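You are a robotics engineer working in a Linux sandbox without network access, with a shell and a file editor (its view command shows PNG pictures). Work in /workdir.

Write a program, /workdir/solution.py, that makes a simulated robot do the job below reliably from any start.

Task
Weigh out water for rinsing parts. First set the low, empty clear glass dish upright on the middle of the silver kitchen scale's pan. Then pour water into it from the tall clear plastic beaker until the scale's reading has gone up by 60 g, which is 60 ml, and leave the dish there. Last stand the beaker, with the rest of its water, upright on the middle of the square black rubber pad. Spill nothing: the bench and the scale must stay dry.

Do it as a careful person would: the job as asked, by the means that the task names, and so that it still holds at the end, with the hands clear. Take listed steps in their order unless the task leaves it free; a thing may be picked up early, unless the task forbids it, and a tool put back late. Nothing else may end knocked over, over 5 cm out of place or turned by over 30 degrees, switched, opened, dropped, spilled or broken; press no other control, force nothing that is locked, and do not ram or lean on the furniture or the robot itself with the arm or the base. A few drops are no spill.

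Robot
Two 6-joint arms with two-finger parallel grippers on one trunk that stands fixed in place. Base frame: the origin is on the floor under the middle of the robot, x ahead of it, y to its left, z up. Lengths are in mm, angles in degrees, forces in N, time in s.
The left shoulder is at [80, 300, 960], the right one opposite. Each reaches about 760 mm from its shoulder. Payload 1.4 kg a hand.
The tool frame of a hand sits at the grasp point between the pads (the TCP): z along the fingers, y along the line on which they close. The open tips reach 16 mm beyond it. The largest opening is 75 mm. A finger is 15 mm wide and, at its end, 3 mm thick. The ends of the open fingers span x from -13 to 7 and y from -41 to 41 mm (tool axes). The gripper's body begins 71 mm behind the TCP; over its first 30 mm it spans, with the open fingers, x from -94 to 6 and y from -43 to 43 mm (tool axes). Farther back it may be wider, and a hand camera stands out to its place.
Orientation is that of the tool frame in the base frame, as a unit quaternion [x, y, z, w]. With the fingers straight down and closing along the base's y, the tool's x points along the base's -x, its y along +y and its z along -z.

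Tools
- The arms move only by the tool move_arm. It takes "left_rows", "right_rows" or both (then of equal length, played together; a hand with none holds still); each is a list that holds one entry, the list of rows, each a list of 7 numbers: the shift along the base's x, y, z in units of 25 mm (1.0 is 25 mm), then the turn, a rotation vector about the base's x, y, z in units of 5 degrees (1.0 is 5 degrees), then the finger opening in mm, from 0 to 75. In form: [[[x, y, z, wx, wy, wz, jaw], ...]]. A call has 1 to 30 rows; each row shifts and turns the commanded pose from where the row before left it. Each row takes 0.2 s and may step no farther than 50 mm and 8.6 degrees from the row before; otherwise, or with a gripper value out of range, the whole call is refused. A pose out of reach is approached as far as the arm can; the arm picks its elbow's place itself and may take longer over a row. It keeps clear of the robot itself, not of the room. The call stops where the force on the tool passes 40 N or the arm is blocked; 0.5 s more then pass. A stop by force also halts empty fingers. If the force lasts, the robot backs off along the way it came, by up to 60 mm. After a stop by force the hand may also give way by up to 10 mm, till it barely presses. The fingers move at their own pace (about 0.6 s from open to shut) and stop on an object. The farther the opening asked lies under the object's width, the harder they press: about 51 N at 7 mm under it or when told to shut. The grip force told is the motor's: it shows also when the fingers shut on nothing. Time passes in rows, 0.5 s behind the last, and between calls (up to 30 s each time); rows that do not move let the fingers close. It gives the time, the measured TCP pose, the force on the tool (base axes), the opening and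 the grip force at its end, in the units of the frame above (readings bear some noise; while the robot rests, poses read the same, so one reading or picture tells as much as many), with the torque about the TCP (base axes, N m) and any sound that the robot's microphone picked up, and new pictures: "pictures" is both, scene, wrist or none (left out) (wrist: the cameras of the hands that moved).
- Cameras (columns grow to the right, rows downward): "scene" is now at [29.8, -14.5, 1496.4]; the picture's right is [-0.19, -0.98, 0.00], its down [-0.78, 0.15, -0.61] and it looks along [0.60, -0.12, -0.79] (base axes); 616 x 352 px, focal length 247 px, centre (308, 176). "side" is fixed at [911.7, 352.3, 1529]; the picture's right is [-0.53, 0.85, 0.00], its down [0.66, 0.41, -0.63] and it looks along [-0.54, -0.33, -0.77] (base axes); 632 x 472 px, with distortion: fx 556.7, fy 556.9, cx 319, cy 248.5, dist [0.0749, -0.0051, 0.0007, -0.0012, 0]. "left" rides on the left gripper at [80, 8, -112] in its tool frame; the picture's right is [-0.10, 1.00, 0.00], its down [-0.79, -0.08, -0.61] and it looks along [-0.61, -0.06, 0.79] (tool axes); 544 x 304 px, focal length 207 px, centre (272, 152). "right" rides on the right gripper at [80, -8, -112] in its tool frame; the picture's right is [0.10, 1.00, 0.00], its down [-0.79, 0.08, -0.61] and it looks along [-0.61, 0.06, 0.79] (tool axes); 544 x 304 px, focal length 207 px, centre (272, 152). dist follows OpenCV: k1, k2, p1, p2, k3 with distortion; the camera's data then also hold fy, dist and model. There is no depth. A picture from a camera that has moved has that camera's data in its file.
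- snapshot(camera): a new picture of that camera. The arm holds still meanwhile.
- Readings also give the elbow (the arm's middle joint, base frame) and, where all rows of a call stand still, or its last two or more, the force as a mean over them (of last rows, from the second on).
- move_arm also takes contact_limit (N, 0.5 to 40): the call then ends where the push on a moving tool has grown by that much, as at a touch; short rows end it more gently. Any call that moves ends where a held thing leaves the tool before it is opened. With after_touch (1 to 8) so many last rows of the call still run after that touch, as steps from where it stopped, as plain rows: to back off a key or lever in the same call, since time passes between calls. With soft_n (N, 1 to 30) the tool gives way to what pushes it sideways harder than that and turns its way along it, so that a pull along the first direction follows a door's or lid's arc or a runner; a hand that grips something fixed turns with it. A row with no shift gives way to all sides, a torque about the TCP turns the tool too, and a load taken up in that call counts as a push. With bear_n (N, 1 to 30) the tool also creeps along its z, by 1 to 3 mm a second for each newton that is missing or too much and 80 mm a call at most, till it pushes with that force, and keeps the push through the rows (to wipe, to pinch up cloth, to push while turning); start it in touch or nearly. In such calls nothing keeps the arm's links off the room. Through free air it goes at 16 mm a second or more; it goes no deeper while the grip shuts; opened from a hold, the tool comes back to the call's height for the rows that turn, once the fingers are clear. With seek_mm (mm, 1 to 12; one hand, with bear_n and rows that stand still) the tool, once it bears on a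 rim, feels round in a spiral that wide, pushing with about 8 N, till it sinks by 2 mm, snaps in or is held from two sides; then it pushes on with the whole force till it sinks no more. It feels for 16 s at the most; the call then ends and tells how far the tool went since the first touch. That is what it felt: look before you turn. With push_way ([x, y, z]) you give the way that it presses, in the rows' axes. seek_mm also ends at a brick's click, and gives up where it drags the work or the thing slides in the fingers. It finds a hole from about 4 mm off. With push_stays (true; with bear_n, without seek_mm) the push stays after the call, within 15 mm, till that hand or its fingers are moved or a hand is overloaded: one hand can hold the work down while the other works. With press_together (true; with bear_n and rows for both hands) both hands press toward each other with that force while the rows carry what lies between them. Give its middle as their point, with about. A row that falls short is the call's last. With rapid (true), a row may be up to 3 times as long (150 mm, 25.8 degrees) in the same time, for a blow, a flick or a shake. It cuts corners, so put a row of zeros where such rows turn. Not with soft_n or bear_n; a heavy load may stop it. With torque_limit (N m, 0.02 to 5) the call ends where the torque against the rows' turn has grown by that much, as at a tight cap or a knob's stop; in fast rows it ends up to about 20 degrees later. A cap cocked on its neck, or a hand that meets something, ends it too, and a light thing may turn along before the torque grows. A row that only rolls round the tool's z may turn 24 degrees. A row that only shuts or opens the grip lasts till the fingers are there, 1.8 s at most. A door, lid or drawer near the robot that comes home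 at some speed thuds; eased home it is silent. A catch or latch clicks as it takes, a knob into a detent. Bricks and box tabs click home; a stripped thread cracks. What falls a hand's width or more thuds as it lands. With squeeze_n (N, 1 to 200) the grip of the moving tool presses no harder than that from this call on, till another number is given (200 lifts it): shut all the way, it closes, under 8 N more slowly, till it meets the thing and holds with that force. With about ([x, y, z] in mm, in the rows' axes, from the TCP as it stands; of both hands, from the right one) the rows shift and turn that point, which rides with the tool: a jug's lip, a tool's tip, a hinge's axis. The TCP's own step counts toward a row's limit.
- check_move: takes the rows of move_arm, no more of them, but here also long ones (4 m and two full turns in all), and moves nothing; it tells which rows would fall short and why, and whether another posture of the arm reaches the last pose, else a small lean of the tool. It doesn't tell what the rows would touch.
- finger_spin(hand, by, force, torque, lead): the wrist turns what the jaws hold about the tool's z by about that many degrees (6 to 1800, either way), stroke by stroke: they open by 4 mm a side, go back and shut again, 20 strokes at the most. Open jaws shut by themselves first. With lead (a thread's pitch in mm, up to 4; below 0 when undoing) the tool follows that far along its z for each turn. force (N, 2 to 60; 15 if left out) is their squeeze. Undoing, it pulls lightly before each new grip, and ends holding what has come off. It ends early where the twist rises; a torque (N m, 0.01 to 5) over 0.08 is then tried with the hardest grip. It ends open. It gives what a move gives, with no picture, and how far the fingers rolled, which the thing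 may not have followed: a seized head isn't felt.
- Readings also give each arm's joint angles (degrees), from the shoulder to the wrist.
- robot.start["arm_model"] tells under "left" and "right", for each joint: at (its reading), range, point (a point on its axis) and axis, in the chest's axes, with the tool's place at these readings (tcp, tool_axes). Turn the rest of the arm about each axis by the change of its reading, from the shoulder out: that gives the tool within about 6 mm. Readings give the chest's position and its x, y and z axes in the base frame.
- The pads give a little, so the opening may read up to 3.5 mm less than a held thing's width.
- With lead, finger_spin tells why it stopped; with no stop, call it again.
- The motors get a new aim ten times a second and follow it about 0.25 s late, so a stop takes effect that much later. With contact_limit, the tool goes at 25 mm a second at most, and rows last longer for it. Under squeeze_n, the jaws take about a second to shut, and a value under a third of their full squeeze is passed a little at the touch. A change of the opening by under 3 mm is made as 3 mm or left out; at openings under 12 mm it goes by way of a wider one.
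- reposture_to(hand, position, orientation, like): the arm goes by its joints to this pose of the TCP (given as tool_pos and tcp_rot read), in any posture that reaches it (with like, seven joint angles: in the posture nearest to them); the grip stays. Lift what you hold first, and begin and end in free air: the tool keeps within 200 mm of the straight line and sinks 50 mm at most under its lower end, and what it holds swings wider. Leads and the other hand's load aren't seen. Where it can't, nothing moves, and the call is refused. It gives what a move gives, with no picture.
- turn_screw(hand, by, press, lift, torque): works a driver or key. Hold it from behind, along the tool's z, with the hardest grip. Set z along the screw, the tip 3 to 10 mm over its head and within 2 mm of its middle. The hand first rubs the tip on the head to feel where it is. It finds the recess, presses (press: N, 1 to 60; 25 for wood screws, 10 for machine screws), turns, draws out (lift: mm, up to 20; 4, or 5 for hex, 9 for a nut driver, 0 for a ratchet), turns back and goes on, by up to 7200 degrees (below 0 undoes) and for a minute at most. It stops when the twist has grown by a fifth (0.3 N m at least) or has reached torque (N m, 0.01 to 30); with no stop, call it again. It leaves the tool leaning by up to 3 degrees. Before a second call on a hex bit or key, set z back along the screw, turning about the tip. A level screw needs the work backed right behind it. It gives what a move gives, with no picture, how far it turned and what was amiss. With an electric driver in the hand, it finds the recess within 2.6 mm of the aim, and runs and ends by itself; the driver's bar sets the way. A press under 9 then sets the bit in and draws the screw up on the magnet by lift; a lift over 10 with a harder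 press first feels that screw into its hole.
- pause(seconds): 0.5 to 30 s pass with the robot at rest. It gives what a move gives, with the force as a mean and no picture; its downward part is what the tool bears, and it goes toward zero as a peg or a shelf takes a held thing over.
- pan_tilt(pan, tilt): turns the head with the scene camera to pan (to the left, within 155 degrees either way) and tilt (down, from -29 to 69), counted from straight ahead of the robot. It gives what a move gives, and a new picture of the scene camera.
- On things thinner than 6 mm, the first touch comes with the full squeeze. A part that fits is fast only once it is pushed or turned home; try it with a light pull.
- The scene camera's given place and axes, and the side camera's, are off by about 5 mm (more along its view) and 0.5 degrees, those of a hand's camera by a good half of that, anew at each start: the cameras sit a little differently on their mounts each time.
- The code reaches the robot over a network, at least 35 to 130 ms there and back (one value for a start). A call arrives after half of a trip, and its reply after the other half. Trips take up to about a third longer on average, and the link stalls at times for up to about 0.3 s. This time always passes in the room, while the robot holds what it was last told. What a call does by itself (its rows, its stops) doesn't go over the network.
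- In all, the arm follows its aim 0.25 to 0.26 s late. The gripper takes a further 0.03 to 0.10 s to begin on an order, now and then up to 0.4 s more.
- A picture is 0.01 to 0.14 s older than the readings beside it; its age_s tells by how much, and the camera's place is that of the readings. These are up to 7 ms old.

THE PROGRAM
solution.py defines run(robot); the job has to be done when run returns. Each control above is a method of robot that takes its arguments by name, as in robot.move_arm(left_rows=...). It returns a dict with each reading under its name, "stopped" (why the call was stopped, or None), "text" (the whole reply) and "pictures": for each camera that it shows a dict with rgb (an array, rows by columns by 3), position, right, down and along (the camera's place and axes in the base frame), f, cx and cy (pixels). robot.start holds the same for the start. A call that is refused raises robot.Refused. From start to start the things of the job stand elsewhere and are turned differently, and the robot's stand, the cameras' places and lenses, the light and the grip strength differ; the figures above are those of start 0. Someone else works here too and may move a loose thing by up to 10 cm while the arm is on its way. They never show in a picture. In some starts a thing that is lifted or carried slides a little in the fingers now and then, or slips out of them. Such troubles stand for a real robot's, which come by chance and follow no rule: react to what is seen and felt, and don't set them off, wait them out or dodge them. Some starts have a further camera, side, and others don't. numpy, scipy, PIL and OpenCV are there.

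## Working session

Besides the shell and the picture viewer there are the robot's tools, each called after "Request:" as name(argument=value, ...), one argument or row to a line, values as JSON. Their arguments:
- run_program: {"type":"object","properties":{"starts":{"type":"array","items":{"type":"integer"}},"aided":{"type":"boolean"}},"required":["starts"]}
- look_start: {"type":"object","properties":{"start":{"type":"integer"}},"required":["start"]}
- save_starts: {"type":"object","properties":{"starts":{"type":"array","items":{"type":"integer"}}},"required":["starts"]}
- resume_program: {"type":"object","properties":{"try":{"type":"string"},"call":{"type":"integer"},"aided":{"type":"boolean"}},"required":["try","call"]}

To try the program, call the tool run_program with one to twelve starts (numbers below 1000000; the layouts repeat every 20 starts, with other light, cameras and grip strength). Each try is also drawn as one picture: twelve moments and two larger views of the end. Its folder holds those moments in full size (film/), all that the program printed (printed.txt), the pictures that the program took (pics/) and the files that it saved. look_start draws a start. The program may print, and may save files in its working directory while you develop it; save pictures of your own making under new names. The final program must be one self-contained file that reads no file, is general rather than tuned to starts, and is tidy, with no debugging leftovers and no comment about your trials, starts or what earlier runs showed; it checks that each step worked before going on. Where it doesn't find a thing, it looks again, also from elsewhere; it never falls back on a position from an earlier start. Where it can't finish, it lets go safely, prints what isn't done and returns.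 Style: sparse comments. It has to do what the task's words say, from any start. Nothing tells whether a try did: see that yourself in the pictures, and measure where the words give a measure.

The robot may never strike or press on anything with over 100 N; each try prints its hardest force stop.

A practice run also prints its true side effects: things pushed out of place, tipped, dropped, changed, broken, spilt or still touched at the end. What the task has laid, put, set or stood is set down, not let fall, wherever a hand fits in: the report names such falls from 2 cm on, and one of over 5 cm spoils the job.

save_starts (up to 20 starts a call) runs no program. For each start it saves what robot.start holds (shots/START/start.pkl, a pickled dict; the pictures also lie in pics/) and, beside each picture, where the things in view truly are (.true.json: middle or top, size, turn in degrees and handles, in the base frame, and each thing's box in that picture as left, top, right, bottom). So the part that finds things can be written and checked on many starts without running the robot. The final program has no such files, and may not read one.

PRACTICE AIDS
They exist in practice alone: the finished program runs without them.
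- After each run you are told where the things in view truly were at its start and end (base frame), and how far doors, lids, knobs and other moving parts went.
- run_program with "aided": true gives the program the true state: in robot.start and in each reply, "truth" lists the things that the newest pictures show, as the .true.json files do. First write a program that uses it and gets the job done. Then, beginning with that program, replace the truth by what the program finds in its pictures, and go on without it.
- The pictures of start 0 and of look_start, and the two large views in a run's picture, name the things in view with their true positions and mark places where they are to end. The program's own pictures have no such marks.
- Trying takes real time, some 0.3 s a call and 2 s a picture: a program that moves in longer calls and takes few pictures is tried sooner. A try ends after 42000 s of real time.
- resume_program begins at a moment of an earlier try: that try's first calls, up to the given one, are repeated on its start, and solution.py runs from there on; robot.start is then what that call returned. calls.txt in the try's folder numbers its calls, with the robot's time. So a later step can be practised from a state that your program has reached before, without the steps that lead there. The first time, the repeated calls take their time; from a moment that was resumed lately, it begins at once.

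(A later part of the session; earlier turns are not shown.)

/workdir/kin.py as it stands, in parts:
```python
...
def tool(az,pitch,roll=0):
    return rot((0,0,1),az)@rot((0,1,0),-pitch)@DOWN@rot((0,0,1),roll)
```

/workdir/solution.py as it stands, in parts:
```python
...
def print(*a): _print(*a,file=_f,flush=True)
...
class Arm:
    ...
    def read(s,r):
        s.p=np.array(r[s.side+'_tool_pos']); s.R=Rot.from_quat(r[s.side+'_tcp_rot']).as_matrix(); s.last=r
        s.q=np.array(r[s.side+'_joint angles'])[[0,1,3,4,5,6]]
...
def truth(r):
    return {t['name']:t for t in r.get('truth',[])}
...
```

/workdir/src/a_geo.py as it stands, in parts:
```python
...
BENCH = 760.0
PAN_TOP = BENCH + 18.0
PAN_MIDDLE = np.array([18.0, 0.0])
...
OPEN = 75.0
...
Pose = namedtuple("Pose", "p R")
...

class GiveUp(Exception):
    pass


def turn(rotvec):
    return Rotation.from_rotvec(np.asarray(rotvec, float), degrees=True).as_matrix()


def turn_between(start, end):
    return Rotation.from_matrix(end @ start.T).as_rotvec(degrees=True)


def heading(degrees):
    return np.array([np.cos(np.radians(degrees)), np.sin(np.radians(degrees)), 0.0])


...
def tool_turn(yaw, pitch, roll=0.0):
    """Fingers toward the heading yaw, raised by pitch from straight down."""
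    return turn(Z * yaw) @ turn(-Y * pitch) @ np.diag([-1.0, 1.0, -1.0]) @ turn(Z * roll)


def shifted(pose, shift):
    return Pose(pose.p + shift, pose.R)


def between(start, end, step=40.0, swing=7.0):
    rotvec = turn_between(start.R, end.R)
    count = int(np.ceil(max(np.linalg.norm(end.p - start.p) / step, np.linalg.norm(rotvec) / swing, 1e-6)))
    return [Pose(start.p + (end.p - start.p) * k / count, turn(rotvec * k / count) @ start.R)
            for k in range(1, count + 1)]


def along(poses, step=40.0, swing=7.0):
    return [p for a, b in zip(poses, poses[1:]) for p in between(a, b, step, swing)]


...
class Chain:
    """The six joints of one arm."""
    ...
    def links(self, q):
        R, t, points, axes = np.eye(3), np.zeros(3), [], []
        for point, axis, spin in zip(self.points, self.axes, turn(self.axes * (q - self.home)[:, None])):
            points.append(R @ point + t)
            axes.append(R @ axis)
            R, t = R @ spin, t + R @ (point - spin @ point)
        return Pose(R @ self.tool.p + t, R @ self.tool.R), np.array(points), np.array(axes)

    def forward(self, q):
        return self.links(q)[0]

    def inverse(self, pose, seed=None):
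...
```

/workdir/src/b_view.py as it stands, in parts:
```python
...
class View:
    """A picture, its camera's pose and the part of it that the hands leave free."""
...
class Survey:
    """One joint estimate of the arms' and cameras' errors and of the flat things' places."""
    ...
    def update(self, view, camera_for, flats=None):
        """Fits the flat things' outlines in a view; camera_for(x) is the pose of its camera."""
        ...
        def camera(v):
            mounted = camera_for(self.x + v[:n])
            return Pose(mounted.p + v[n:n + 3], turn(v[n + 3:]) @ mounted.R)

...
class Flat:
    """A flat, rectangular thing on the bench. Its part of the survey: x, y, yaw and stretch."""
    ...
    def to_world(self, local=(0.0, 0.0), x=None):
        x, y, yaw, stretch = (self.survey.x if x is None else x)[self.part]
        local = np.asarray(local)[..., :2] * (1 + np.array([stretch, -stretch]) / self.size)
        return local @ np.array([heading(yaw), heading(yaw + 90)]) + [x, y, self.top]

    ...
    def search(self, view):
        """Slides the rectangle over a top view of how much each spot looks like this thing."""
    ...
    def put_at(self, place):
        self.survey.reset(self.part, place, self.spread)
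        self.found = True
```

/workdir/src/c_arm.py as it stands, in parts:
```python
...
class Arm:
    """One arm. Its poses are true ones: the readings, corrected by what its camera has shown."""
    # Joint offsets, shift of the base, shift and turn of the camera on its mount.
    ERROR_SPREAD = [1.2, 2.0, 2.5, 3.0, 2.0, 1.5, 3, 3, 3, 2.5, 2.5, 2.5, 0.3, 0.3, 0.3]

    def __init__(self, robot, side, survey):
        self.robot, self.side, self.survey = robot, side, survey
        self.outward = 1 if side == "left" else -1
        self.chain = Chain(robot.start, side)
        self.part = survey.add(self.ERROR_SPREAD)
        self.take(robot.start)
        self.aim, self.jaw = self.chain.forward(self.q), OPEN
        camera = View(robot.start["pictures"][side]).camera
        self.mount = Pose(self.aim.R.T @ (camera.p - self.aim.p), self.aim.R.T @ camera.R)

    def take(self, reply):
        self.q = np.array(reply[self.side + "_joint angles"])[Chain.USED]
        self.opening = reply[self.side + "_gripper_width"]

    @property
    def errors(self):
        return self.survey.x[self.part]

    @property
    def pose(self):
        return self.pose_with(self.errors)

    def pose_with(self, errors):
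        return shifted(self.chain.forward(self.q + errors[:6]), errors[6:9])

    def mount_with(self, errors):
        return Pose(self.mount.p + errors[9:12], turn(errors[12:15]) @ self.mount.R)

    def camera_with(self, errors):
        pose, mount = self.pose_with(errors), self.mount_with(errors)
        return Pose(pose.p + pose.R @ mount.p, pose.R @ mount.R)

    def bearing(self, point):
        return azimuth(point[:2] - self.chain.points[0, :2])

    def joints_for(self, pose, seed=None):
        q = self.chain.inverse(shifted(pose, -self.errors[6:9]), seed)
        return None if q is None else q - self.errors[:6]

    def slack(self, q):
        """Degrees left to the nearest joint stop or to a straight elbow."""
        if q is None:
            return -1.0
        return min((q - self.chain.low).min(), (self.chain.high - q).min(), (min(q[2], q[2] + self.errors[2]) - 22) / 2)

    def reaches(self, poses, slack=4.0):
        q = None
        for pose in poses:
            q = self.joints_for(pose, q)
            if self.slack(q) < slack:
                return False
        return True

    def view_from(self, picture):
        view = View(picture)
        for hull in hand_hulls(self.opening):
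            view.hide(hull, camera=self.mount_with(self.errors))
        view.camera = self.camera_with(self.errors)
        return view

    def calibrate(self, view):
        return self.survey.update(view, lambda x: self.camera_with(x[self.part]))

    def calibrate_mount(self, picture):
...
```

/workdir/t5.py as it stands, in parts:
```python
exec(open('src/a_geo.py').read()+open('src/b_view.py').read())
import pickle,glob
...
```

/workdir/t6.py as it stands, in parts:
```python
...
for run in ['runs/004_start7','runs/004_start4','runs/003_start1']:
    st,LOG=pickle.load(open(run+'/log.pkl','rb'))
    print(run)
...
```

```bash
cd /workdir; python3 - <<'E'
s=open('src/c_arm.py').read()
s=s.replace('''    ERROR_SPREAD = [1.2, 2.0, 2.5, 3.0, 2.0, 1.5, 3, 3, 3, 2.5, 2.5, 2.5, 0.3, 0.3, 0.3]
''','''    ERROR_SPREAD = [1.2, 2.0, 2.5, 3.0, 2.0, 1.5, 3, 3, 3, 2.5, 2.5, 2.5, 0.3, 0.3, 0.3]
    # Friction makes each joint trail its command by about this many degrees.
    TRAIL = np.array([0.22, 0.6, 0.5, 0.42, 0.25, 0.22])
''')
s=s.replace('''        self.aim, self.jaw = self.chain.forward(self.q), OPEN
''','''        self.jaw = OPEN
        self.forget_aim()
''')
s=s.replace('''        self.opening = reply[self.side + "_gripper_width"]

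''','''        self.opening = reply[self.side + "_gripper_width"]

    def forget_aim(self):
        self.aim, self.q_goal, self.q_sent = self.chain.forward(self.q), self.q, self.q
        self.lead, self.trim = np.zeros(6), np.zeros(6)

''')
s=s.replace('''        return self.pose_with(self.errors)

    def pose_with(self, errors):
        return shifted(self.chain.forward(self.q + errors[:6]), errors[6:9])
''','''        return self.pose_at(self.q)

    @property
    def goal(self):
        return self.pose_at(self.q_goal)

    def pose_at(self, q, errors=None):
        errors = self.errors if errors is None else errors
        return shifted(self.chain.forward(q + errors[:6]), errors[6:9])
''')
s=s.replace("pose, mount = self.pose_with(errors), self.mount_with(errors)","pose, mount = self.pose_at(self.q, errors), self.mount_with(errors)")
s=s.rstrip()+'''

    def play(self, joints, **options):
        """Runs through joint targets, a row each, and leads each joint by what it would trail."""
        rows = []
        for self.q_goal in joints:
            q = self.q_goal + self.trim
            self.lead, self.q_sent = np.clip(self.lead + 4 * (q - self.q_sent), -self.TRAIL, self.TRAIL), q
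            for aim in between(self.aim, self.chain.forward(q + self.lead), 48, 8.2):
                rows.append(np.r_[(aim.p - self.aim.p) / 25, turn_between(self.aim.R, aim.R) / 5, self.jaw].tolist())
                self.aim = aim
        for first in range(0, len(rows), 30):
            reply = self.robot.move_arm(**{self.side + "_rows": [rows[first:first + 30]]}, pictures="none", **options)
            self.take(reply)
            if reply["stopped"] or "out of reach" in reply["text"]:
                self.forget_aim()
                raise Stopped(f"the {self.side} arm stopped: {reply['stopped'] or 'out of reach'}")

    def move(self, *poses, step=30.0, swing=6.0, **options):
        """Straight lines through the poses."""
        joints = [self.q_goal]
        for pose in along([self.goal, *poses], step, swing):
            joints.append(self.joints_for(pose, joints[-1]))
            if joints[-1] is None:
                raise Stopped(f"the {self.side} arm can't reach that far")
        self.play(joints[1:], **options)

    def swing_to(self, pose):
        """By the joints, for free air."""
        start, end = self.q_goal, self.joints_for(pose)
        count = max(len(between(self.goal, pose, 35, 6)), int(np.abs(end - start).max() / 8))
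        self.trim = np.zeros(6)
        self.play(np.linspace(start, end, count + 1)[1:])

    def settle(self, within=1.5, tries=4):
        for _ in range(tries):
            pose, goal = self.pose, self.goal
            if max(np.linalg.norm(pose.p - goal.p), 2 * np.linalg.norm(turn_between(pose.R, goal.R))) < within:
                break
            self.trim = np.clip(self.trim + self.q_goal - self.q, -2.5, 2.5)
            self.play([self.q_goal])

    def set_jaw(self, opening, rows=3, **options):
        self.jaw = float(opening)
        self.play([self.q_goal] * rows, **options)

    def look(self):
        return self.view_from(self.robot.snapshot(camera=self.side)["pictures"][self.side])


'''
open('src/c_arm.py','w').write(s)
s=open('src/a_geo.py').read()
s=s.replace('''class GiveUp(Exception):
    pass
''','''class GiveUp(Exception):
    pass


class Stopped(Exception):
    pass
''')
open('src/a_geo.py','w').write(s)
E
cat > dev_head.py <<'E'


import pickle
np.set_printoptions(precision=1, suppress=True, linewidth=200)
_f = open("dbg.txt", "w")
def dbg(*a): print(*a, file=_f, flush=True)
class Spy:
    """Logs every call."""
    def __init__(s, robot):
        s.r = robot; s.start = robot.start; s.log = []; s.truth = {t['name']: t for t in robot.start.get('truth', [])}; s.tag = ''; s.last = robot.start
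    def __getattr__(s, name):
        def call(**kw):
            r = getattr(s.r, name)(**kw); s.log.append((s.tag, name, kw, r))
            s.truth.update({t['name']: t for t in r.get('truth', [])})
            if 'left_tool_pos' in r: s.last = r
            ex = [l for l in r['text'].split('\n') if l and not l.startswith(('left_', 'right_', 'chest', 'head', 'clock', 'left joints', 'right joints'))]
            if name == 'move_arm' and (ex or r['stopped']): dbg('   !', len(s.log), r['stopped'], ex)
            return r
        return call
    def dump(s): pickle.dump((s.start, s.log), open('log.pkl', 'wb'))
def state(a, tag):
    r = a.robot.last
    dbg(tag, len(a.robot.log), a.side, 't', r['clock'], 'p', a.pose.p, 'err', a.pose.p - a.goal.p, turn_between(a.goal.R, a.pose.R), 'F', r[a.side + '_ft_force'], 'w', a.opening, r[a.side + '_grasp_force'])
E
cat > e3.py <<'E'


def dish_grasp(base, yaw, pitch, side):
    return Pose(base + side * 43.5 * heading(yaw + 90) + 52 * Z, tool_turn(yaw, pitch))

def look_pose(arm, target):
    yaw = arm.bearing(target)
    for pitch in range(15, 60, 5):
        R = tool_turn(yaw, pitch)
        camera_z = BENCH + 160 + (R @ arm.mount.p)[2]
        back = (camera_z - target[2]) * np.tan(np.radians(pitch + 18))
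        p = target - back * heading(yaw) - R @ arm.mount.p
        pose = Pose(np.r_[p[:2], BENCH + 160], R)
        if arm.reaches([pose]):
            return pose

def run(robot):
    robot = Spy(robot)
    try:
        job(robot)
    finally:
        robot.dump()

def job(robot):
    S = Survey(); L, Rt = Arm(robot, 'left', S), Arm(robot, 'right', S); head = S.add([5, 5, 6, .5, .5, .5])
    sc = Flat(S, (220, 170), 20, PAN_TOP - 1, looks_grey, True); pad = Flat(S, (153, 153), 4, BENCH + 1, looks_black, False, 3); mat = Flat(S, (160, 250), 10, BENCH + 2, looks_salmon, True)
    park = lambda a: a.swing_to(Pose(np.array([400, 410 * a.outward, 1010.]), tool_turn(18 * a.outward, 60)))
    for a in (L, Rt):
        park(a); state(a, 'park'); a.calibrate_mount(robot.snapshot(camera=a.side)['pictures'][a.side])
    v = View(robot.pan_tilt(pan=0, tilt=52)['pictures']['scene'], True); c = v.camera
    for f in S.flats: f.put_at(f.search(v))
    S.update(v, lambda x: Pose(c.p + x[head][:3], turn(x[head][3:]) @ c.R))
    def shift(): return np.r_[sc.to_world(PAN_MIDDLE)[:2] - robot.truth['kitchen scale pan']['top'][:2], 0]
    def where(n, h): return np.array(robot.truth[n]['centre']) - h / 2 * Z + shift()
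    dish = lambda: where('glass rinsing dish', 60); beaker = lambda: where('plastic water beaker', 95)
    def look(a, tag):
        robot.tag = tag; v = a.look(); c0 = v.camera; ok = a.calibrate(v); dbg('  look', tag, ok, S.last, v.camera.p - c0.p, 'shift', shift())
    def side(tag): robot.tag = tag; robot.snapshot(camera='side')
    for t in (sc.to_world((-40, 0)), dish() + 30 * Z):
        L.swing_to(look_pose(L, t)); state(L, 'look'); look(L, 'l')
    park(L)
    for t in (beaker() + 40 * Z, dish() + 30 * Z):
        Rt.swing_to(look_pose(Rt, t)); state(Rt, 'look'); look(Rt, 'r')
    pan = sc.to_world(PAN_MIDDLE) + Z
    A, s, pitch = Rt, 1, 55
    if np.linalg.norm(dish()[:2] - [80, 300]) < np.linalg.norm(pan[:2] - [80, -300]):
        park(Rt); A, s = L, 1
    g = lambda: dish_grasp(dish(), A.bearing(dish()), pitch, s)
    A.jaw = 36.
    A.swing_to(shifted(g(), 110 * Z - 40 * heading(A.bearing(dish())))); state(A, 'above'); look(A, 'above')
    A.move(shifted(g(), 45 * Z - 10 * heading(A.bearing(dish())))); state(A, 'hover'); A.settle(); state(A, 'settled'); look(A, 'hover')
    A.move(shifted(g(), 35 * Z), step=10); A.settle(); A.move(g(), step=8); state(A, 'down'); A.settle(); state(A, 'settled'); side('at dish')
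    A.set_jaw(0, squeeze_n=25); state(A, 'shut'); look(A, 'shut'); dbg(robot.truth['glass rinsing dish'])
    A.move(shifted(A.goal, 38 * Z), step=8); state(A, 'lifted'); look(A, 'lifted'); side('lifted'); dbg(robot.truth['glass rinsing dish'])
    p = dish_grasp(pan, A.bearing(pan), pitch, s)
    A.move(shifted(p, 18 * Z), step=15); state(A, 'over'); A.settle(); state(A, 'settled'); look(A, 'over'); dbg(robot.truth['glass rinsing dish'])
    for dz in (8, 4, 0, -4):
        A.move(shifted(p, dz * Z), step=4); state(A, f'dz {dz}')
    side('set'); dbg(robot.truth['glass rinsing dish'])
    A.set_jaw(30); state(A, 'open'); A.move(shifted(p, 40 * Z), step=8); state(A, 'up'); look(A, 'up')
    A.move(shifted(p, 110 * Z - 60 * heading(A.bearing(pan)))); A.jaw = OPEN; look(A, 'up2'); dbg(robot.truth['glass rinsing dish'])
    park(A)
    L.swing_to(look_pose(L, sc.to_world((-40, 0)))); look(L, 'after')
E
cat > mk.sh <<'E'
#!/bin/bash
cd /workdir; cat src/[a-c]_*.py "$@" > solution.py; python3 -m py_compile solution.py
E
chmod +x mk.sh; ./mk.sh dev_head.py e3.py
```

```text
(no output)
```

Request:
run_program(
  starts=[18],
  aided=true,
)

```text
start 18: the program ran to its end; ended at 54 s after 43 calls; force stops 0; side effects: none; picture: runs/005_start18/film.png
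truly, at the start (base frame, mm): glass rinsing dish middle [598.0, -22.0, 790.0], turned -90.0 degrees; kitchen scale pan top [588.0, 130.0, 778.0], turned -90.0 degrees; plastic water beaker middle [462.0, -215.0, 808.0], turned -165.0 degrees; black rubber pad middle [460.0, -50.0, 760.0], turned 180.0 degrees; kitchen scale tare button middle [484.0, 75.0, 779.0], slid to -0.0 (shut 0.0, open 2.0); salmon soldering mat middle [475.0, -398.0, 761.0], turned 180.0 degrees; kitchen scale middle [570.0, 130.0, 769.0], turned -90.0 degrees; black memory chip middle [452.0, -454.0, 763.0], turned -149.0 degrees; square processor chip middle [430.0, -475.0, 763.0], turned -172.0 degrees
truly, at the end (base frame, mm): glass rinsing dish middle [587.0, 127.0, 808.0], turned -78.0 degrees; kitchen scale pan top [588.0, 130.0, 778.0], turned -90.0 degrees; plastic water beaker middle [462.0, -215.0, 808.0], turned -165.0 degrees; black rubber pad middle [460.0, -50.0, 760.0], turned 180.0 degrees; kitchen scale tare button middle [484.0, 75.0, 779.0], slid to -0.0 (shut 0.0, open 2.0); kitchen scale middle [570.0, 130.0, 769.0], turned -90.0 degrees; square processor chip middle [430.0, -475.0, 763.0], turned -172.0 degrees; salmon soldering mat middle [475.0, -398.0, 761.0], turned 180.0 degrees; blue repaired board middle [500.0, -460.0, 764.0], turned -168.0 degrees; steel parts dish middle [540.0, 370.0, 781.0], turned 180.0 degrees; top bench drawer middle [579.0, 171.0, 646.0], slid to 0.0 (shut 0.0, open 340.0); cut shield lid middle [540.0, -450.0, 763.0], turned -103.0 degrees; yellow oil bottle cap middle [534.0, -618.0, 828.0], turned 180.0 degrees; red precision screwdriver middle [647.0, -425.0, 819.0], turned 180.0 degrees; blue precision screwdriver middle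 [647.0, -453.0, 819.0], turned 180.0 degrees; blue soldering iron middle [755.0, 48.0, 794.0], turned 180.0 degrees
truly, parts that move: kitchen scale tare button slides from 0 (shut) to 2 (open) mm: -0 at the start, -0 to -0 on the way, -0 at the end; top bench drawer slides from 0 (shut) to 340 (open) mm: 0 at the start, 0 to 0 on the way, 0 at the end; soldering heat knob turns from 0 (shut) to 90 (open) degrees: 0 at the start, 0 to 0 on the way, 0 at the end; desk fan speed dial turns from 0 (shut) to 120 (open) degrees: 0 at the start, 0 to 0 on the way, 0 at the end
```

```bash
cd /workdir; cut -c1-220 runs/005_start18/dbg.txt; cat > pv.py <<'E'
# pv.py run ncols scale tag[:i] ... -> v/a.png
import sys,pickle,cv2,numpy as np
st,log=pickle.load(open(sys.argv[1]+'/log.pkl','rb')); nc=int(sys.argv[2]); sc=float(sys.argv[3]); ims=[]
pics=[(i+1,t,n,p) for i,(t,_,_,r) in enumerate(log) for n,p in r.get('pictures',{}).items()]
for a in sys.argv[4:]:
    crop=None
    if '@' in a: a,c=a.split('@'); crop=list(map(int,c.split(',')))
    for i,t,n,p in pics:
        if a==t or a==str(i):
            im=cv2.cvtColor(p['rgb'],cv2.COLOR_RGB2BGR); k=sc
            if n in('left','right'): im=im[::-1,::-1]
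            if crop: im=im[crop[1]:crop[3],crop[0]:crop[2]]; k=sc*544/im.shape[1]
            im=cv2.resize(im,None,fx=k,fy=k,interpolation=cv2.INTER_CUBIC); cv2.putText(im,f'{i} {t} {n}',(5,15),0,0.5,(0,255,255),1); ims.append(im)
h=max(i.shape[0] for i in ims); w=max(i.shape[1] for i in ims)
ims=[np.pad(i,((0,h-i.shape[0]),(0,w-i.shape[1]),(0,0))) for i in ims]
while len(ims)%nc: ims.append(ims[0]*0)
cv2.imwrite('v/a.png',np.vstack([np.hstack(ims[i:i+nc]) for i in range(0,len(ims),nc)]))
E
python3 pv.py runs/005_start18 2 1 hover shut over up2 after "set@120,180,420,348"
```

```text
park 1 left t 2.8 p [ 399.8  411.3 1011.7] err [-0.2  1.3  1.7] [ 0.3 -0.   0.5] F [4.8, -0.4, 2.4] w 74.9 0.1
park 3 right t 5.7 p [ 399.3 -410.2 1010.2] err [-0.7 -0.2  0.2] [-0.1 -0.2 -0.4] F [3.8, -0.6, 2.5] w 74.9 0.1
look 6 left t 10.0 p [484.3 137.1 919. ] err [-2.7  0.6 -1. ] [0.4 0.2 0.1] F [-8.1, 4.2, -2.5] w 74.9 0.0
  look l True (194, np.int64(204), 6) [ 0.  -1.4 -0.6] shift [ 2.1 -1.   0. ]
look 8 left t 11.7 p [522.3  11.1 920.7] err [-1.3 -1.3  0.7] [-0.   0.2 -0. ] F [-11.3, 7.2, -2.8] w 74.9 0.1
  look l True (131, np.int64(140), 3) [ 1.7  1.7 -1.5] shift [ 3.5 -0.4  0. ]
look 11 right t 17.6 p [ 434.2 -213.6  919.1] err [-2.  -0.4 -0.9] [-0.1  0.3  0.2] F [-6.3, -0.8, -3.2] w 74.9 0.1
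  look r True (189, np.int64(200), 8) [-2.4  0.9  1. ] shift [5.4 1.4 0. ]
look 13 right t 19.6 p [537.  -44.7 918.7] err [-3.2 -0.  -1.3] [-0.4  0.5  0.2] F [-13.1, -7.5, -3.4] w 74.9 0.1
  look r True (99, np.int64(103), 14) [ 3.5  2.5 -8.4] shift [6.5 1.9 0. ]
above 16 left t 26.1 p [591.3  36.2 922.3] err [-0.7 -1.5  0.3] [-0.3  0.1 -0.3] F [-2.6, 1.6, 0.6] w 36.0 0.1
  look above True (39, np.int64(39), 1) [-0.5  0.7 -0.6] shift [6.5 2.1 0. ]
hover 18 left t 27.5 p [617.8  22.7 857.6] err [-0.1  0.   0.6] [-0.1  0.3 -0. ] F [-9.1, 5.0, 1.0] w 36.0 0.0
settled 18 left t 27.5 p [617.8  22.7 857.6] err [-0.1  0.   0.6] [-0.1  0.3 -0. ] F [-9.1, 5.0, 1.0] w 36.0 0.0
  look hover True (55, np.int64(55), 0) [0.2 0.8 0.3] shift [6.6 2.1 0. ]
down 21 left t 30.4 p [625.5  17.7 812.5] err [-1.1  0.1  0.5] [-0.   0.2 -0.1] F [-5.4, 2.8, 2.9] w 36.0 0.1
settled 21 left t 30.4 p [625.5  17.7 812.5] err [-1.1  0.1  0.5] [-0.   0.2 -0.1] F [-5.4, 2.8, 2.9] w 36.0 0.1
shut 23 left t 33.4 p [625.4  17.2 811.6] err [-1.2 -0.5 -0.4] [ 0.2 -0.   0.2] F [-2.3, 1.1, 2.0] w 5.9 26.3
  look shut True (81, np.int64(82), 0) [ 0.6  0.3 -0.1] shift [6.4 2.2 0. ]
{'name': 'glass rinsing dish', 'centre': [597.0, -21.0, 792.0], 'size': [92.0, 92.0, 60.0], 'yaw': -92.0, 'tilt': 2, 'foot_top_z': [759.0, 824.0]}
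lifted 25 left t 35.3 p [619.4  20.  833.7] err [ -7.4   2.2 -16.3] [1.2 2.2 0.2] F [-0.6, 0.5, -5.0] w 5.9 25.8
  look lifted True (77, np.int64(77), 3) [-0.   0.6 -1.6] shift [6.7 2.  0. ]
{'name': 'glass rinsing dish', 'centre': [589.0, -17.0, 812.0], 'size': [92.0, 92.0, 60.0], 'yaw': -92.0, 'tilt': 3, 'foot_top_z': [779.0, 845.0]}
over 28 left t 38.5 p [600.2 177.1 834.4] err [ -7.3   3.7 -13.6] [0.8 2.4 0.2] F [6.5, -1.6, -1.8] w 5.9 26.5
settled 29 left t 39.3 p [608.  172.1 848.3] err [ 0.4 -1.3  0.3] [ 0.2 -0.2 -0.1] F [-4.5, 1.9, -3.2] w 5.9 26.4
  look over True (37, np.int64(50), 2) [0.2 0.2 1.5] shift [7.  1.8 0. ]
{'name': 'glass rinsing dish', 'centre': [588.0, 129.0, 830.0], 'size': [92.0, 92.0, 60.0], 'yaw': -79.0, 'tilt': 2, 'foot_top_z': [798.0, 862.0]}
dz 8 31 left t 40.8 p [607.7 171.3 841.5] err [ 0.1 -2.1  3.5] [-0.1 -0.7 -0.3] F [-0.5, 0.5, 0.9] w 5.9 26.3
dz 4 32 left t 41.8 p [607.1 171.4 836.3] err [-0.5 -1.9  2.3] [-0.1 -0.5 -0.3] F [1.3, 1.1, 0.5] w 5.9 26.7
dz 0 33 left t 42.8 p [607.1 170.4 832.1] err [-0.5 -2.9  2.1] [-0.1 -0.5 -0.4] F [-0.5, 1.1, 0.4] w 5.9 26.4
dz -4 34 left t 43.8 p [608.  171.3 829.1] err [ 0.4 -2.1  3.1] [-0.1 -0.7 -0.3] F [0.1, -0.4, 1.4] w 5.9 26.6
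{'name': 'glass rinsing dish', 'centre': [587.0, 128.0, 810.0], 'size': [92.0, 92.0, 60.0], 'yaw': -79.0, 'tilt': 2, 'foot_top_z': [778.0, 842.0]}
open 36 left t 45.3 p [609.6 170.7 831. ] err [ 2.1 -2.7  5. ] [-0.5 -1.2 -0.1] F [0.4, 0.5, 0.9] w 30.1 0.1
up 37 left t 47.1 p [613.8 169.5 880.7] err [ 6.2 -3.9 10.7] [-0.7 -2.  -0.2] F [5.2, -1.4, -3.3] w 30.1 0.0
  look up True (31, np.int64(34), 1) [-0.4 -0.4  0.5] shift [6.8 1.9 0. ]
  look up2 False (7, np.int64(9), 0) [0. 0. 0.] shift [6.8 1.9 0. ]
{'name': 'glass rinsing dish', 'centre': [587.0, 127.0, 808.0], 'size': [92.0, 92.0, 60.0], 'yaw': -78.0, 'tilt': 0, 'foot_top_z': [778.0, 838.0]}
  look after True (192, np.int64(203), 2) [-0.1 -0.9  0.9] shift [7.2 2.1 0. ]
```

View /workdir/v/a.png

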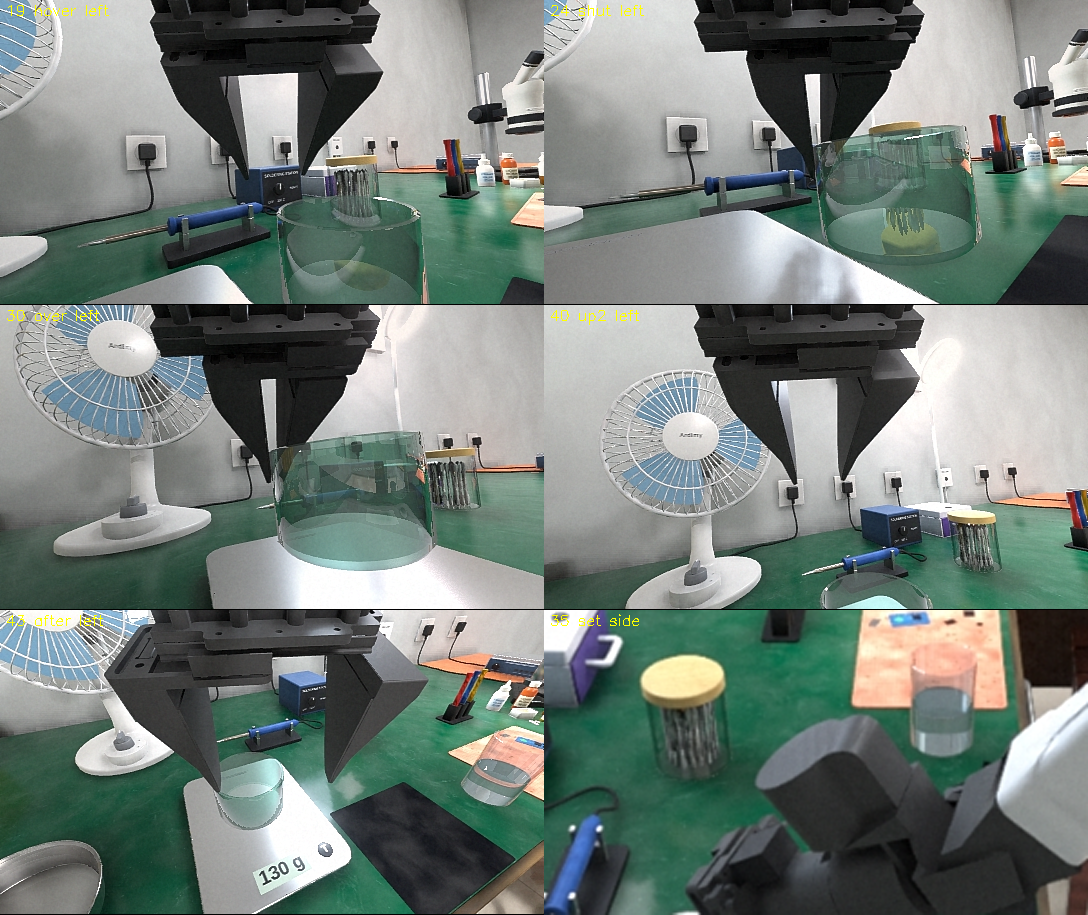

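```bash
cd /workdir; cat > t7.py <<'E'
from load import *
np.set_printoptions(precision=2,suppress=True,linewidth=200)
st,log=pickle.load(open(sys.argv[1]+'/log.pkl','rb')); s=sys.argv[2]
ch=Chain(st,s); cmd=ch.forward(np.array(st[s+'_joint angles'])[Chain.USED])
for i,(tag,name,kw,r) in enumerate(log):
    if name!='move_arm' or s+'_rows' not in kw: continue
    for row in kw[s+'_rows'][0]:
        prev=cmd; cmd=Pose(cmd.p+25*np.array(row[:3]),turn(5*np.array(row[3:6]))@cmd.R)
    q=np.array(r[s+'_joint angles'])[Chain.USED]; qc=ch.inverse(cmd,q); qp=ch.inverse(prev,q)
    pose,pts,ax=ch.links(q); com=pose.p+(-43.5*pose.R[:,1] if len(sys.argv)<4 else 0)-25*Z
    tq=np.cross(ax,com-pts)@Z*1e-3*1.275
    print(i+1,'read-cmd',q-qc,'dir',np.sign(qc-qp).astype(int),'tq',tq,r[s+'_gripper_width'])
E
python3 t7.py runs/005_start18 left
```

```text
1 read-cmd [ 0.28  0.54 -0.78  0.65  0.33  0.25] dir [-1 -1  1 -1  1 -1] tq [ 0.   -0.43 -0.56 -0.24 -0.03  0.05] 74.9
6 read-cmd [-0.07 -0.99  1.35 -0.57  0.08 -0.03] dir [ 1  1 -1  1  1  1] tq [ 0.   -0.56 -0.35 -0.02 -0.05  0.01] 74.9
8 read-cmd [-0.05 -0.52  0.17  0.82  0.24 -0.03] dir [ 1  1 -1 -1 -1  1] tq [ 0.   -0.67 -0.42 -0.1  -0.05  0.03] 74.9
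10 read-cmd [ 0.12  0.39 -0.62  0.45  0.05  0.25] dir [-1 -1  1 -1 -1 -1] tq [ 0.   -0.43 -0.55 -0.23 -0.03  0.05] 74.9
16 read-cmd [-0.17 -0.61  0.46  0.46 -0.09  0.36] dir [ 1  1 -1 -1 -1 -1] tq [ 0.   -0.72 -0.51 -0.21 -0.04  0.05] 36.0
18 read-cmd [-0.29 -0.56  0.1   1.03 -0.48 -0.07] dir [ 1  1 -1 -1  1  1] tq [ 0.   -0.76 -0.5  -0.21 -0.04  0.05] 36.0
20 read-cmd [-0.33 -0.56  0.24  0.22 -0.4  -0.3 ] dir [ 1  1 -1  1  1  1] tq [ 0.   -0.77 -0.5  -0.21 -0.04  0.05] 36.0
21 read-cmd [-0.23 -0.82 -0.27  0.53 -0.4  -0.2 ] dir [-1  1  1 -1 -1 -1] tq [ 0.   -0.77 -0.49 -0.21 -0.04  0.05] 36.0
23 read-cmd [-0.03 -0.72 -0.17  0.23  0.2  -0.1 ] dir [0 0 0 0 0 0] tq [ 0.   -0.77 -0.49 -0.21 -0.04  0.05] 5.9
25 read-cmd [-0.03  1.52  0.95  0.74  0.1  -0.1 ] dir [ 1 -1 -1  1  1  1] tq [ 0.   -0.76 -0.49 -0.2  -0.04  0.04] 5.9
28 read-cmd [ 0.11  1.35 -0.19  1.93  0.55  0.02] dir [-1 -1  1 -1 -1 -1] tq [ 0.   -0.67 -0.46 -0.2  -0.05  0.04] 5.9
29 read-cmd [-0.14  1.41  0.73  1.83  0.76 -0.51] dir [ 1 -1 -1 -1 -1  1] tq [ 0.   -0.68 -0.47 -0.21 -0.04  0.05] 5.9
31 read-cmd [-0.16 -0.28  0.19  1.32  0.37 -0.42] dir [ 1  1  1 -1  1 -1] tq [ 0.   -0.68 -0.47 -0.21 -0.04  0.05] 5.9
32 read-cmd [-0.16 -0.2   0.22  1.41  0.37 -0.42] dir [-1  1  1 -1 -1 -1] tq [ 0.   -0.68 -0.46 -0.21 -0.04  0.05] 5.9
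33 read-cmd [-0.06 -0.13  0.16  1.4   0.37 -0.42] dir [-1  1  1 -1 -1 -1] tq [ 0.   -0.68 -0.46 -0.21 -0.04  0.05] 5.9
34 read-cmd [-0.16 -0.18  0.12  1.29  0.37 -0.42] dir [-1  1  1 -1 -1 -1] tq [ 0.   -0.68 -0.46 -0.21 -0.04  0.05] 5.9
36 read-cmd [-0.16 -0.19  0.13  0.69  0.37 -0.12] dir [0 0 0 0 0 0] tq [ 0.   -0.68 -0.46 -0.21 -0.04  0.05] 30.1
37 read-cmd [-0.16  1.    0.35 -0.25  0.27 -0.12] dir [-1 -1 -1  1  1  1] tq [ 0.   -0.69 -0.49 -0.22 -0.04  0.05] 30.1
39 read-cmd [ 0.15  0.57 -0.45 -0.58  0.24  0.36] dir [-1 -1  1  1 -1 -1] tq [ 0.   -0.61 -0.51 -0.22 -0.04  0.05] 30.1
41 read-cmd [ 0.11  0.27 -0.35 -0.37 -0.19 -0.43] dir [-1 -1  1  1  1  1] tq [ 0.   -0.43 -0.55 -0.23 -0.03  0.05] 74.9
42 read-cmd [-0.25 -0.77  0.74 -0.32 -0.14 -0.4 ] dir [ 1  1 -1  1  1  1] tq [ 0.   -0.56 -0.34 -0.02 -0.06  0.01] 74.9
```

```bash
cd /workdir; python3 - <<'E'
from load import *
st,log=pickle.load(open('runs/005_start18/log.pkl','rb'))
ch=Chain(st,'left'); print(ch.points, ch.axes, ch.tool.p); print((ch.points-ch.tool.p)@ch.tool.R)
print([t for t in st['truth'] if 'beaker' in t['name'] or 'scale' in t['name']])
print([t for t in log[-1][3]['truth'] if 'scale' in t['name']])
E
python3 pv.py runs/005_start18 2 1 "at dish" lifted
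```

```text
[[  59.8  300.1  919. ]
 [  75.2  287.4  959.9]
 [ 105.3  262.6 1221. ]
 [ 296.2  105.5 1271. ]
 [ 326.8   80.4 1197. ]
 [ 296.1  105.3 1161.7]] [[ 0.   0.  -1. ]
 [ 0.6  0.8  0. ]
 [ 0.6  0.8  0. ]
 [ 0.6  0.8  0. ]
 [ 0.8 -0.6  0. ]
 [ 0.   0.   1. ]] [ 251.7  104.7 1030.8]
[[ 191.6  195.9  111.5]
 [ 176.3  183.    70.6]
 [ 147.1  157.  -190.5]
 [ -43.7   -0.3 -240.3]
 [ -74.6  -25.1 -166.3]
 [ -44.    -0.  -131. ]]
[{'name': 'kitchen scale pan', 'top': [588.0, 130.0, 778.0], 'size': [146.0, 140.0], 'yaw': -90.0}, {'name': 'plastic water beaker', 'centre': [462.0, -215.0, 808.0], 'size': [64.0, 62.0, 95.0], 'yaw': -165.0, 'tilt': 0, 'foot_top_z': [760.0, 855.0]}, {'name': 'kitchen scale tare button', 'centre': [484.0, 75.0, 779.0], 'handles': [[484.0, 75.0, 781.0]], 'moves': 'slides', 'axis': [0.0, 0.0, -1.0], 'now': -0.0, 'shut_open': [0.0, 2.0]}, {'name': 'kitchen scale', 'centre': [570.0, 130.0, 769.0], 'size': [170.0, 220.0, 18.0], 'yaw': -90.0, 'tilt': 0, 'foot_top_z': [760.0, 778.0]}]
[{'name': 'kitchen scale pan', 'top': [588.0, 130.0, 778.0], 'size': [146.0, 140.0], 'yaw': -90.0}, {'name': 'kitchen scale tare button', 'centre': [484.0, 75.0, 779.0], 'handles': [[484.0, 75.0, 781.0]], 'moves': 'slides', 'axis': [0.0, 0.0, -1.0], 'now': -0.0, 'shut_open': [0.0, 2.0]}, {'name': 'kitchen scale', 'centre': [570.0, 130.0, 769.0], 'size': [170.0, 220.0, 18.0], 'yaw': -90.0, 'tilt': 0, 'foot_top_z': [760.0, 778.0]}]
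```

View /workdir/runs/005_start18/film.png

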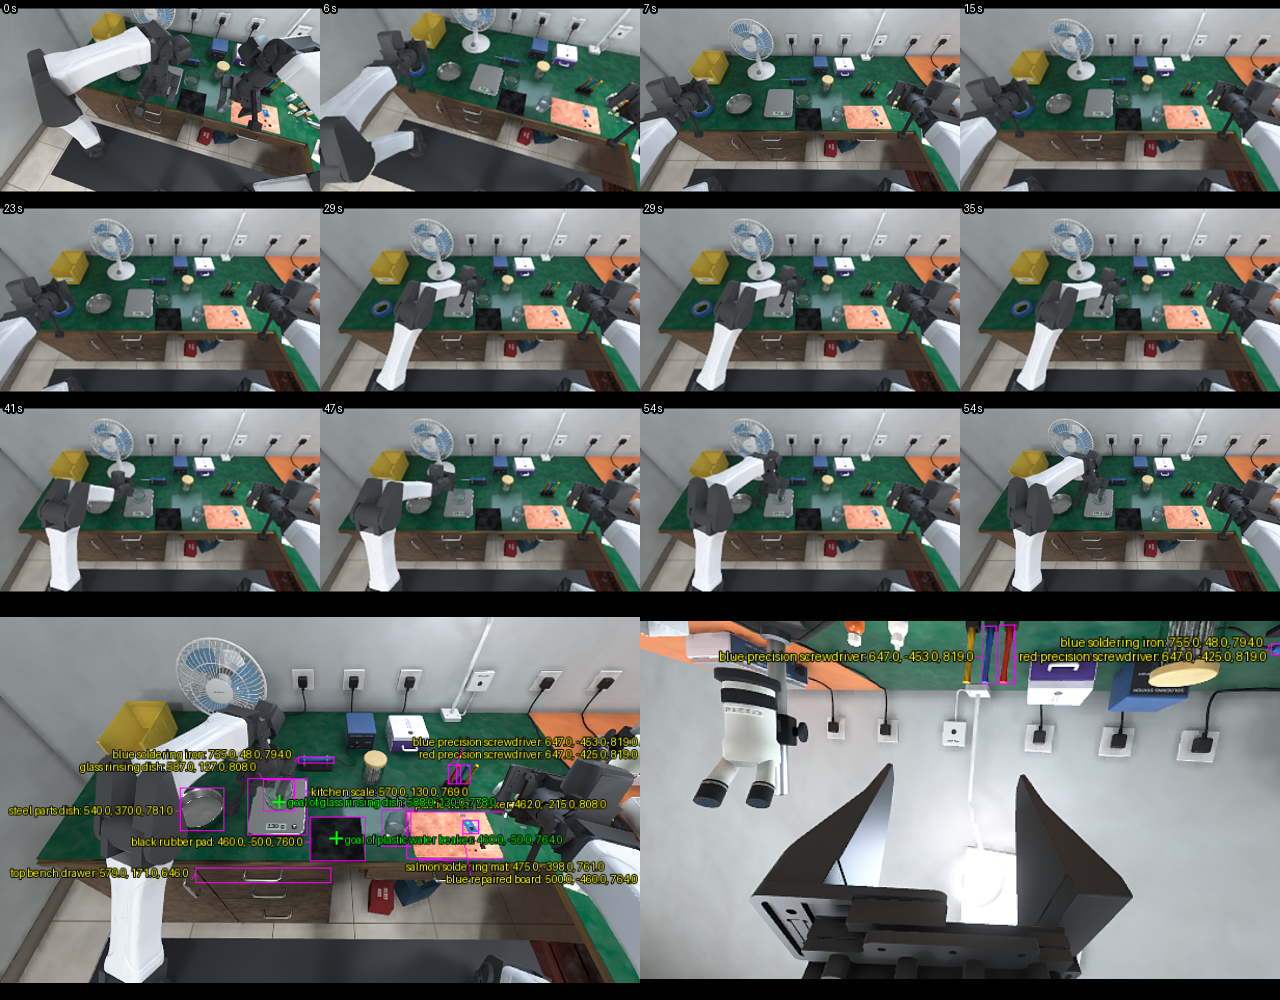

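```bash
cd /workdir; python3 - <<'E'
s=open('src/c_arm.py').read()
s=s.replace('''    TRAIL = np.array([0.22, 0.6, 0.5, 0.42, 0.25, 0.22])
''','''    TRAIL = np.array([0.22, 0.6, 0.5, 0.42, 0.25, 0.22])
    # Degrees by which each joint gives under a newton millimetre.
    GIVE = np.array([1, 1, 1, 6, 6, 6]) * 1e-3
''')
s=s.replace('''        self.jaw = OPEN
        self.forget_aim()
''','''        self.jaw, self.weight, self.weight_at = OPEN, 0.0, np.zeros(3)
        self.forget_aim()
''')
s=s.replace('''            q = self.q_goal + self.trim
''','''            q = self.q_goal + self.trim - self.sag(self.q_goal)
''')
s=s.replace('''    def play(self, joints''','''    def sag(self, q):
        pose, points, axes = self.chain.links(q)
        return -self.weight * self.GIVE * np.cross(axes, pose.p + pose.R @ self.weight_at - points)[:, 2]

    def bear(self, weight):
        """Takes a weight up, or hands it over to what the held thing stands on."""
        self.weight = weight
        self.play([self.q_goal] * 2)

    def play(self, joints''')
open('src/c_arm.py','w').write(s)
s=open('e3.py').read()
s=s.replace("""    A.move(shifted(A.goal, 38 * Z), step=8);""","""    A.weight_at = A.goal.R.T @ (dish() + 20 * Z - A.goal.p); A.weight = 1.27
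    A.move(shifted(A.goal, 38 * Z), step=8);""")
s=s.replace("""    for dz in (8, 4, 0, -4):
        A.move(shifted(p, dz * Z), step=4); state(A, f'dz {dz}')
""","""    A.move(shifted(p, -1 * Z), step=4); state(A, 'down'); A.bear(0); state(A, 'unloaded')
""")
s=s.replace("""    L.swing_to(look_pose(L, sc.to_world((-40, 0)))); look(L, 'after')
""","""    L.swing_to(look_pose(L, sc.to_world((-40, 0)))); look(L, 'after')
    display = sc.to_world((-86, 0))
    L.swing_to(Pose(display + [25, 125, 110], tool_turn(-20, 22))); look(L, 'watch')
    A = Rt; pitch, h = 58, 54
    g = lambda: Pose(beaker() + h * Z, tool_turn(A.bearing(beaker()), pitch)); back = -heading(A.bearing(beaker()))
    A.swing_to(shifted(g(), 100 * Z + 75 * back)); look(A, 'b above')
    A.move(shifted(g(), 15 * Z + 70 * back)); A.settle(); state(A, 'pre'); look(A, 'b pre')
    A.move(shifted(g(), 55 * back), step=10); A.settle(); A.move(g(), step=8); state(A, 'at'); look(A, 'b at')
    A.set_jaw(0, squeeze_n=20); state(A, 'shut'); dbg(robot.truth['plastic water beaker']); look(A, 'b shut'); dbg(robot.truth['plastic water beaker'])
    A.weight_at = A.goal.R.T @ (-30 * Z); A.weight = 1.4
    A.move(shifted(A.goal, 35 * Z), step=8); state(A, 'lifted'); A.settle(); look(A, 'b lifted'); dbg(robot.truth['plastic water beaker'])
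    yaw = A.bearing(pan) - 5; d = yaw + 58
    def pour(a):
        u = -18 + 38 * min(1, a / 50); v = max(22, min(50, (14 + u * np.cos(np.radians(a))) / np.sin(np.radians(max(a, 1)))), 50 - 2 * max(0, a - 40))
        lip = dish() + (u - 46) * heading(d) + (60 + v) * Z; T = turn(a * heading(d + 90))
        return Pose(lip - T @ (31 * heading(d) + (95 - h) * Z), T @ tool_turn(yaw, pitch))
    dbg([round(A.slack(A.joints_for(pour(a)))) for a in range(0, 91, 10)])
    A.move(pour(0), step=15); A.settle(); state(A, 'pour0'); look(A, 'p0'); side('p0')
    A.move(*[pour(a) for a in range(5, 51, 5)]); A.settle(); side('p50')
    for a in range(51, 76):
        A.move(pour(a)); state(A, f'a{a}'); robot.tag = f'a{a}'; robot.snapshot(camera='left'); dbg(robot.truth['plastic water beaker'])
        if a in (62, 70): side(f's{a}'); look(A, f'r{a}')
    A.move(*[pour(a) for a in range(70, -1, -5)]); robot.tag = 'end'; robot.snapshot(camera='left')
    p = Pose(pad.to_world() + h * Z, tool_turn(A.bearing(pad.to_world()), pitch))
    A.move(shifted(p, 35 * Z), step=15); A.settle(); look(A, 'pad'); A.move(shifted(p, -1 * Z), step=4); state(A, 'down'); A.bear(0); state(A, 'unloaded')
    A.set_jaw(75); A.move(shifted(p, -75 * heading(A.bearing(pad.to_world())) + 5 * Z), step=10); look(A, 'released'); A.move(shifted(A.goal, 100 * Z)); park(A); park(L)
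""")
open('e4.py','w').write(s)
E
./mk.sh dev_head.py e4.py
```

```text
(no output)
```

Request:
run_program(
  starts=[18],
  aided=true,
)

```text
start 18: the program crashed; ended at 88 s after 78 calls; force stops 0; side effects: water beaker is still touched; picture: runs/006_start18/film.png
truly, at the start (base frame, mm): glass rinsing dish middle [598.0, -22.0, 790.0], turned -90.0 degrees; kitchen scale pan top [588.0, 130.0, 778.0], turned -90.0 degrees; plastic water beaker middle [462.0, -215.0, 808.0], turned -165.0 degrees; black rubber pad middle [460.0, -50.0, 760.0], turned 180.0 degrees; kitchen scale tare button middle [484.0, 75.0, 779.0], slid to -0.0 (shut 0.0, open 2.0); salmon soldering mat middle [475.0, -398.0, 761.0], turned 180.0 degrees; kitchen scale middle [570.0, 130.0, 769.0], turned -90.0 degrees; black memory chip middle [452.0, -454.0, 763.0], turned -149.0 degrees; square processor chip middle [430.0, -475.0, 763.0], turned -172.0 degrees
truly, at the end (base frame, mm): glass rinsing dish middle [589.0, 130.0, 808.0], turned -77.0 degrees; kitchen scale pan top [588.0, 130.0, 778.0], turned -90.0 degrees; plastic water beaker middle [591.0, 32.0, 840.0], turned -144.0 degrees; black rubber pad middle [460.0, -50.0, 760.0], turned 180.0 degrees; kitchen scale middle [570.0, 130.0, 769.0], turned -90.0 degrees; kitchen scale tare button middle [484.0, 75.0, 779.0], slid to -0.0 (shut 0.0, open 2.0); steel parts dish middle [540.0, 370.0, 781.0], turned 180.0 degrees; blue soldering iron middle [755.0, 48.0, 794.0], turned 180.0 degrees; black iron rest middle [755.0, 15.0, 781.0], turned 180.0 degrees; cotton bud pot middle [700.0, -180.0, 807.0], turned 180.0 degrees; soldering iron lead middle [781.0, -100.0, 770.0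]; top bench drawer middle [579.0, 171.0, 646.0], slid to 0.0 (shut 0.0, open 340.0); soldering heat knob middle [829.0, -132.0, 802.0], turned to 0.0 degrees (shut 0.0, open 90.0); desk fan speed dial middle [815.0, 300.0, 807.0], turned to 0.0 degrees (shut 0.0, open 120.0); soldering station middle [900.0, -150.0, 802.0], turned -90.0 degrees; masking tape middle [520.0, 600.0, 772.0], turned 180.0 degrees
truly, parts that move: kitchen scale tare button slides from 0 (shut) to 2 (open) mm: -0 at the start, -0 to -0 on the way, -0 at the end; top bench drawer slides from 0 (shut) to 340 (open) mm: 0 at the start, 0 to 0 on the way, 0 at the end; soldering heat knob turns from 0 (shut) to 90 (open) degrees: 0 at the start, 0 to 0 on the way, 0 at the end; desk fan speed dial turns from 0 (shut) to 120 (open) degrees: 0 at the start, 0 to 0 on the way, 0 at the end; shallow bench drawer slides from 0 (shut) to 340 (open) mm: 0 at the start, 0 to 0 on the way, 0 at the end
Traceback (most recent call last):
  File "solution.py", line 538, in run
    job(robot)
    ~~~^^^^^^^
  File "solution.py", line 599, in job
    A.move(*[pour(a) for a in range(5, 51, 5)]); A.settle(); side('p50')
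    ~~~~~~^^^^^^^^^^^^^^^^^^^^^^^^^^^^^^^^^^^^^
  File "solution.py", line 470, in move
    raise Stopped(f"the {self.side} arm can't reach that far")
<run_path>.Stopped: the right arm can't reach that far
```

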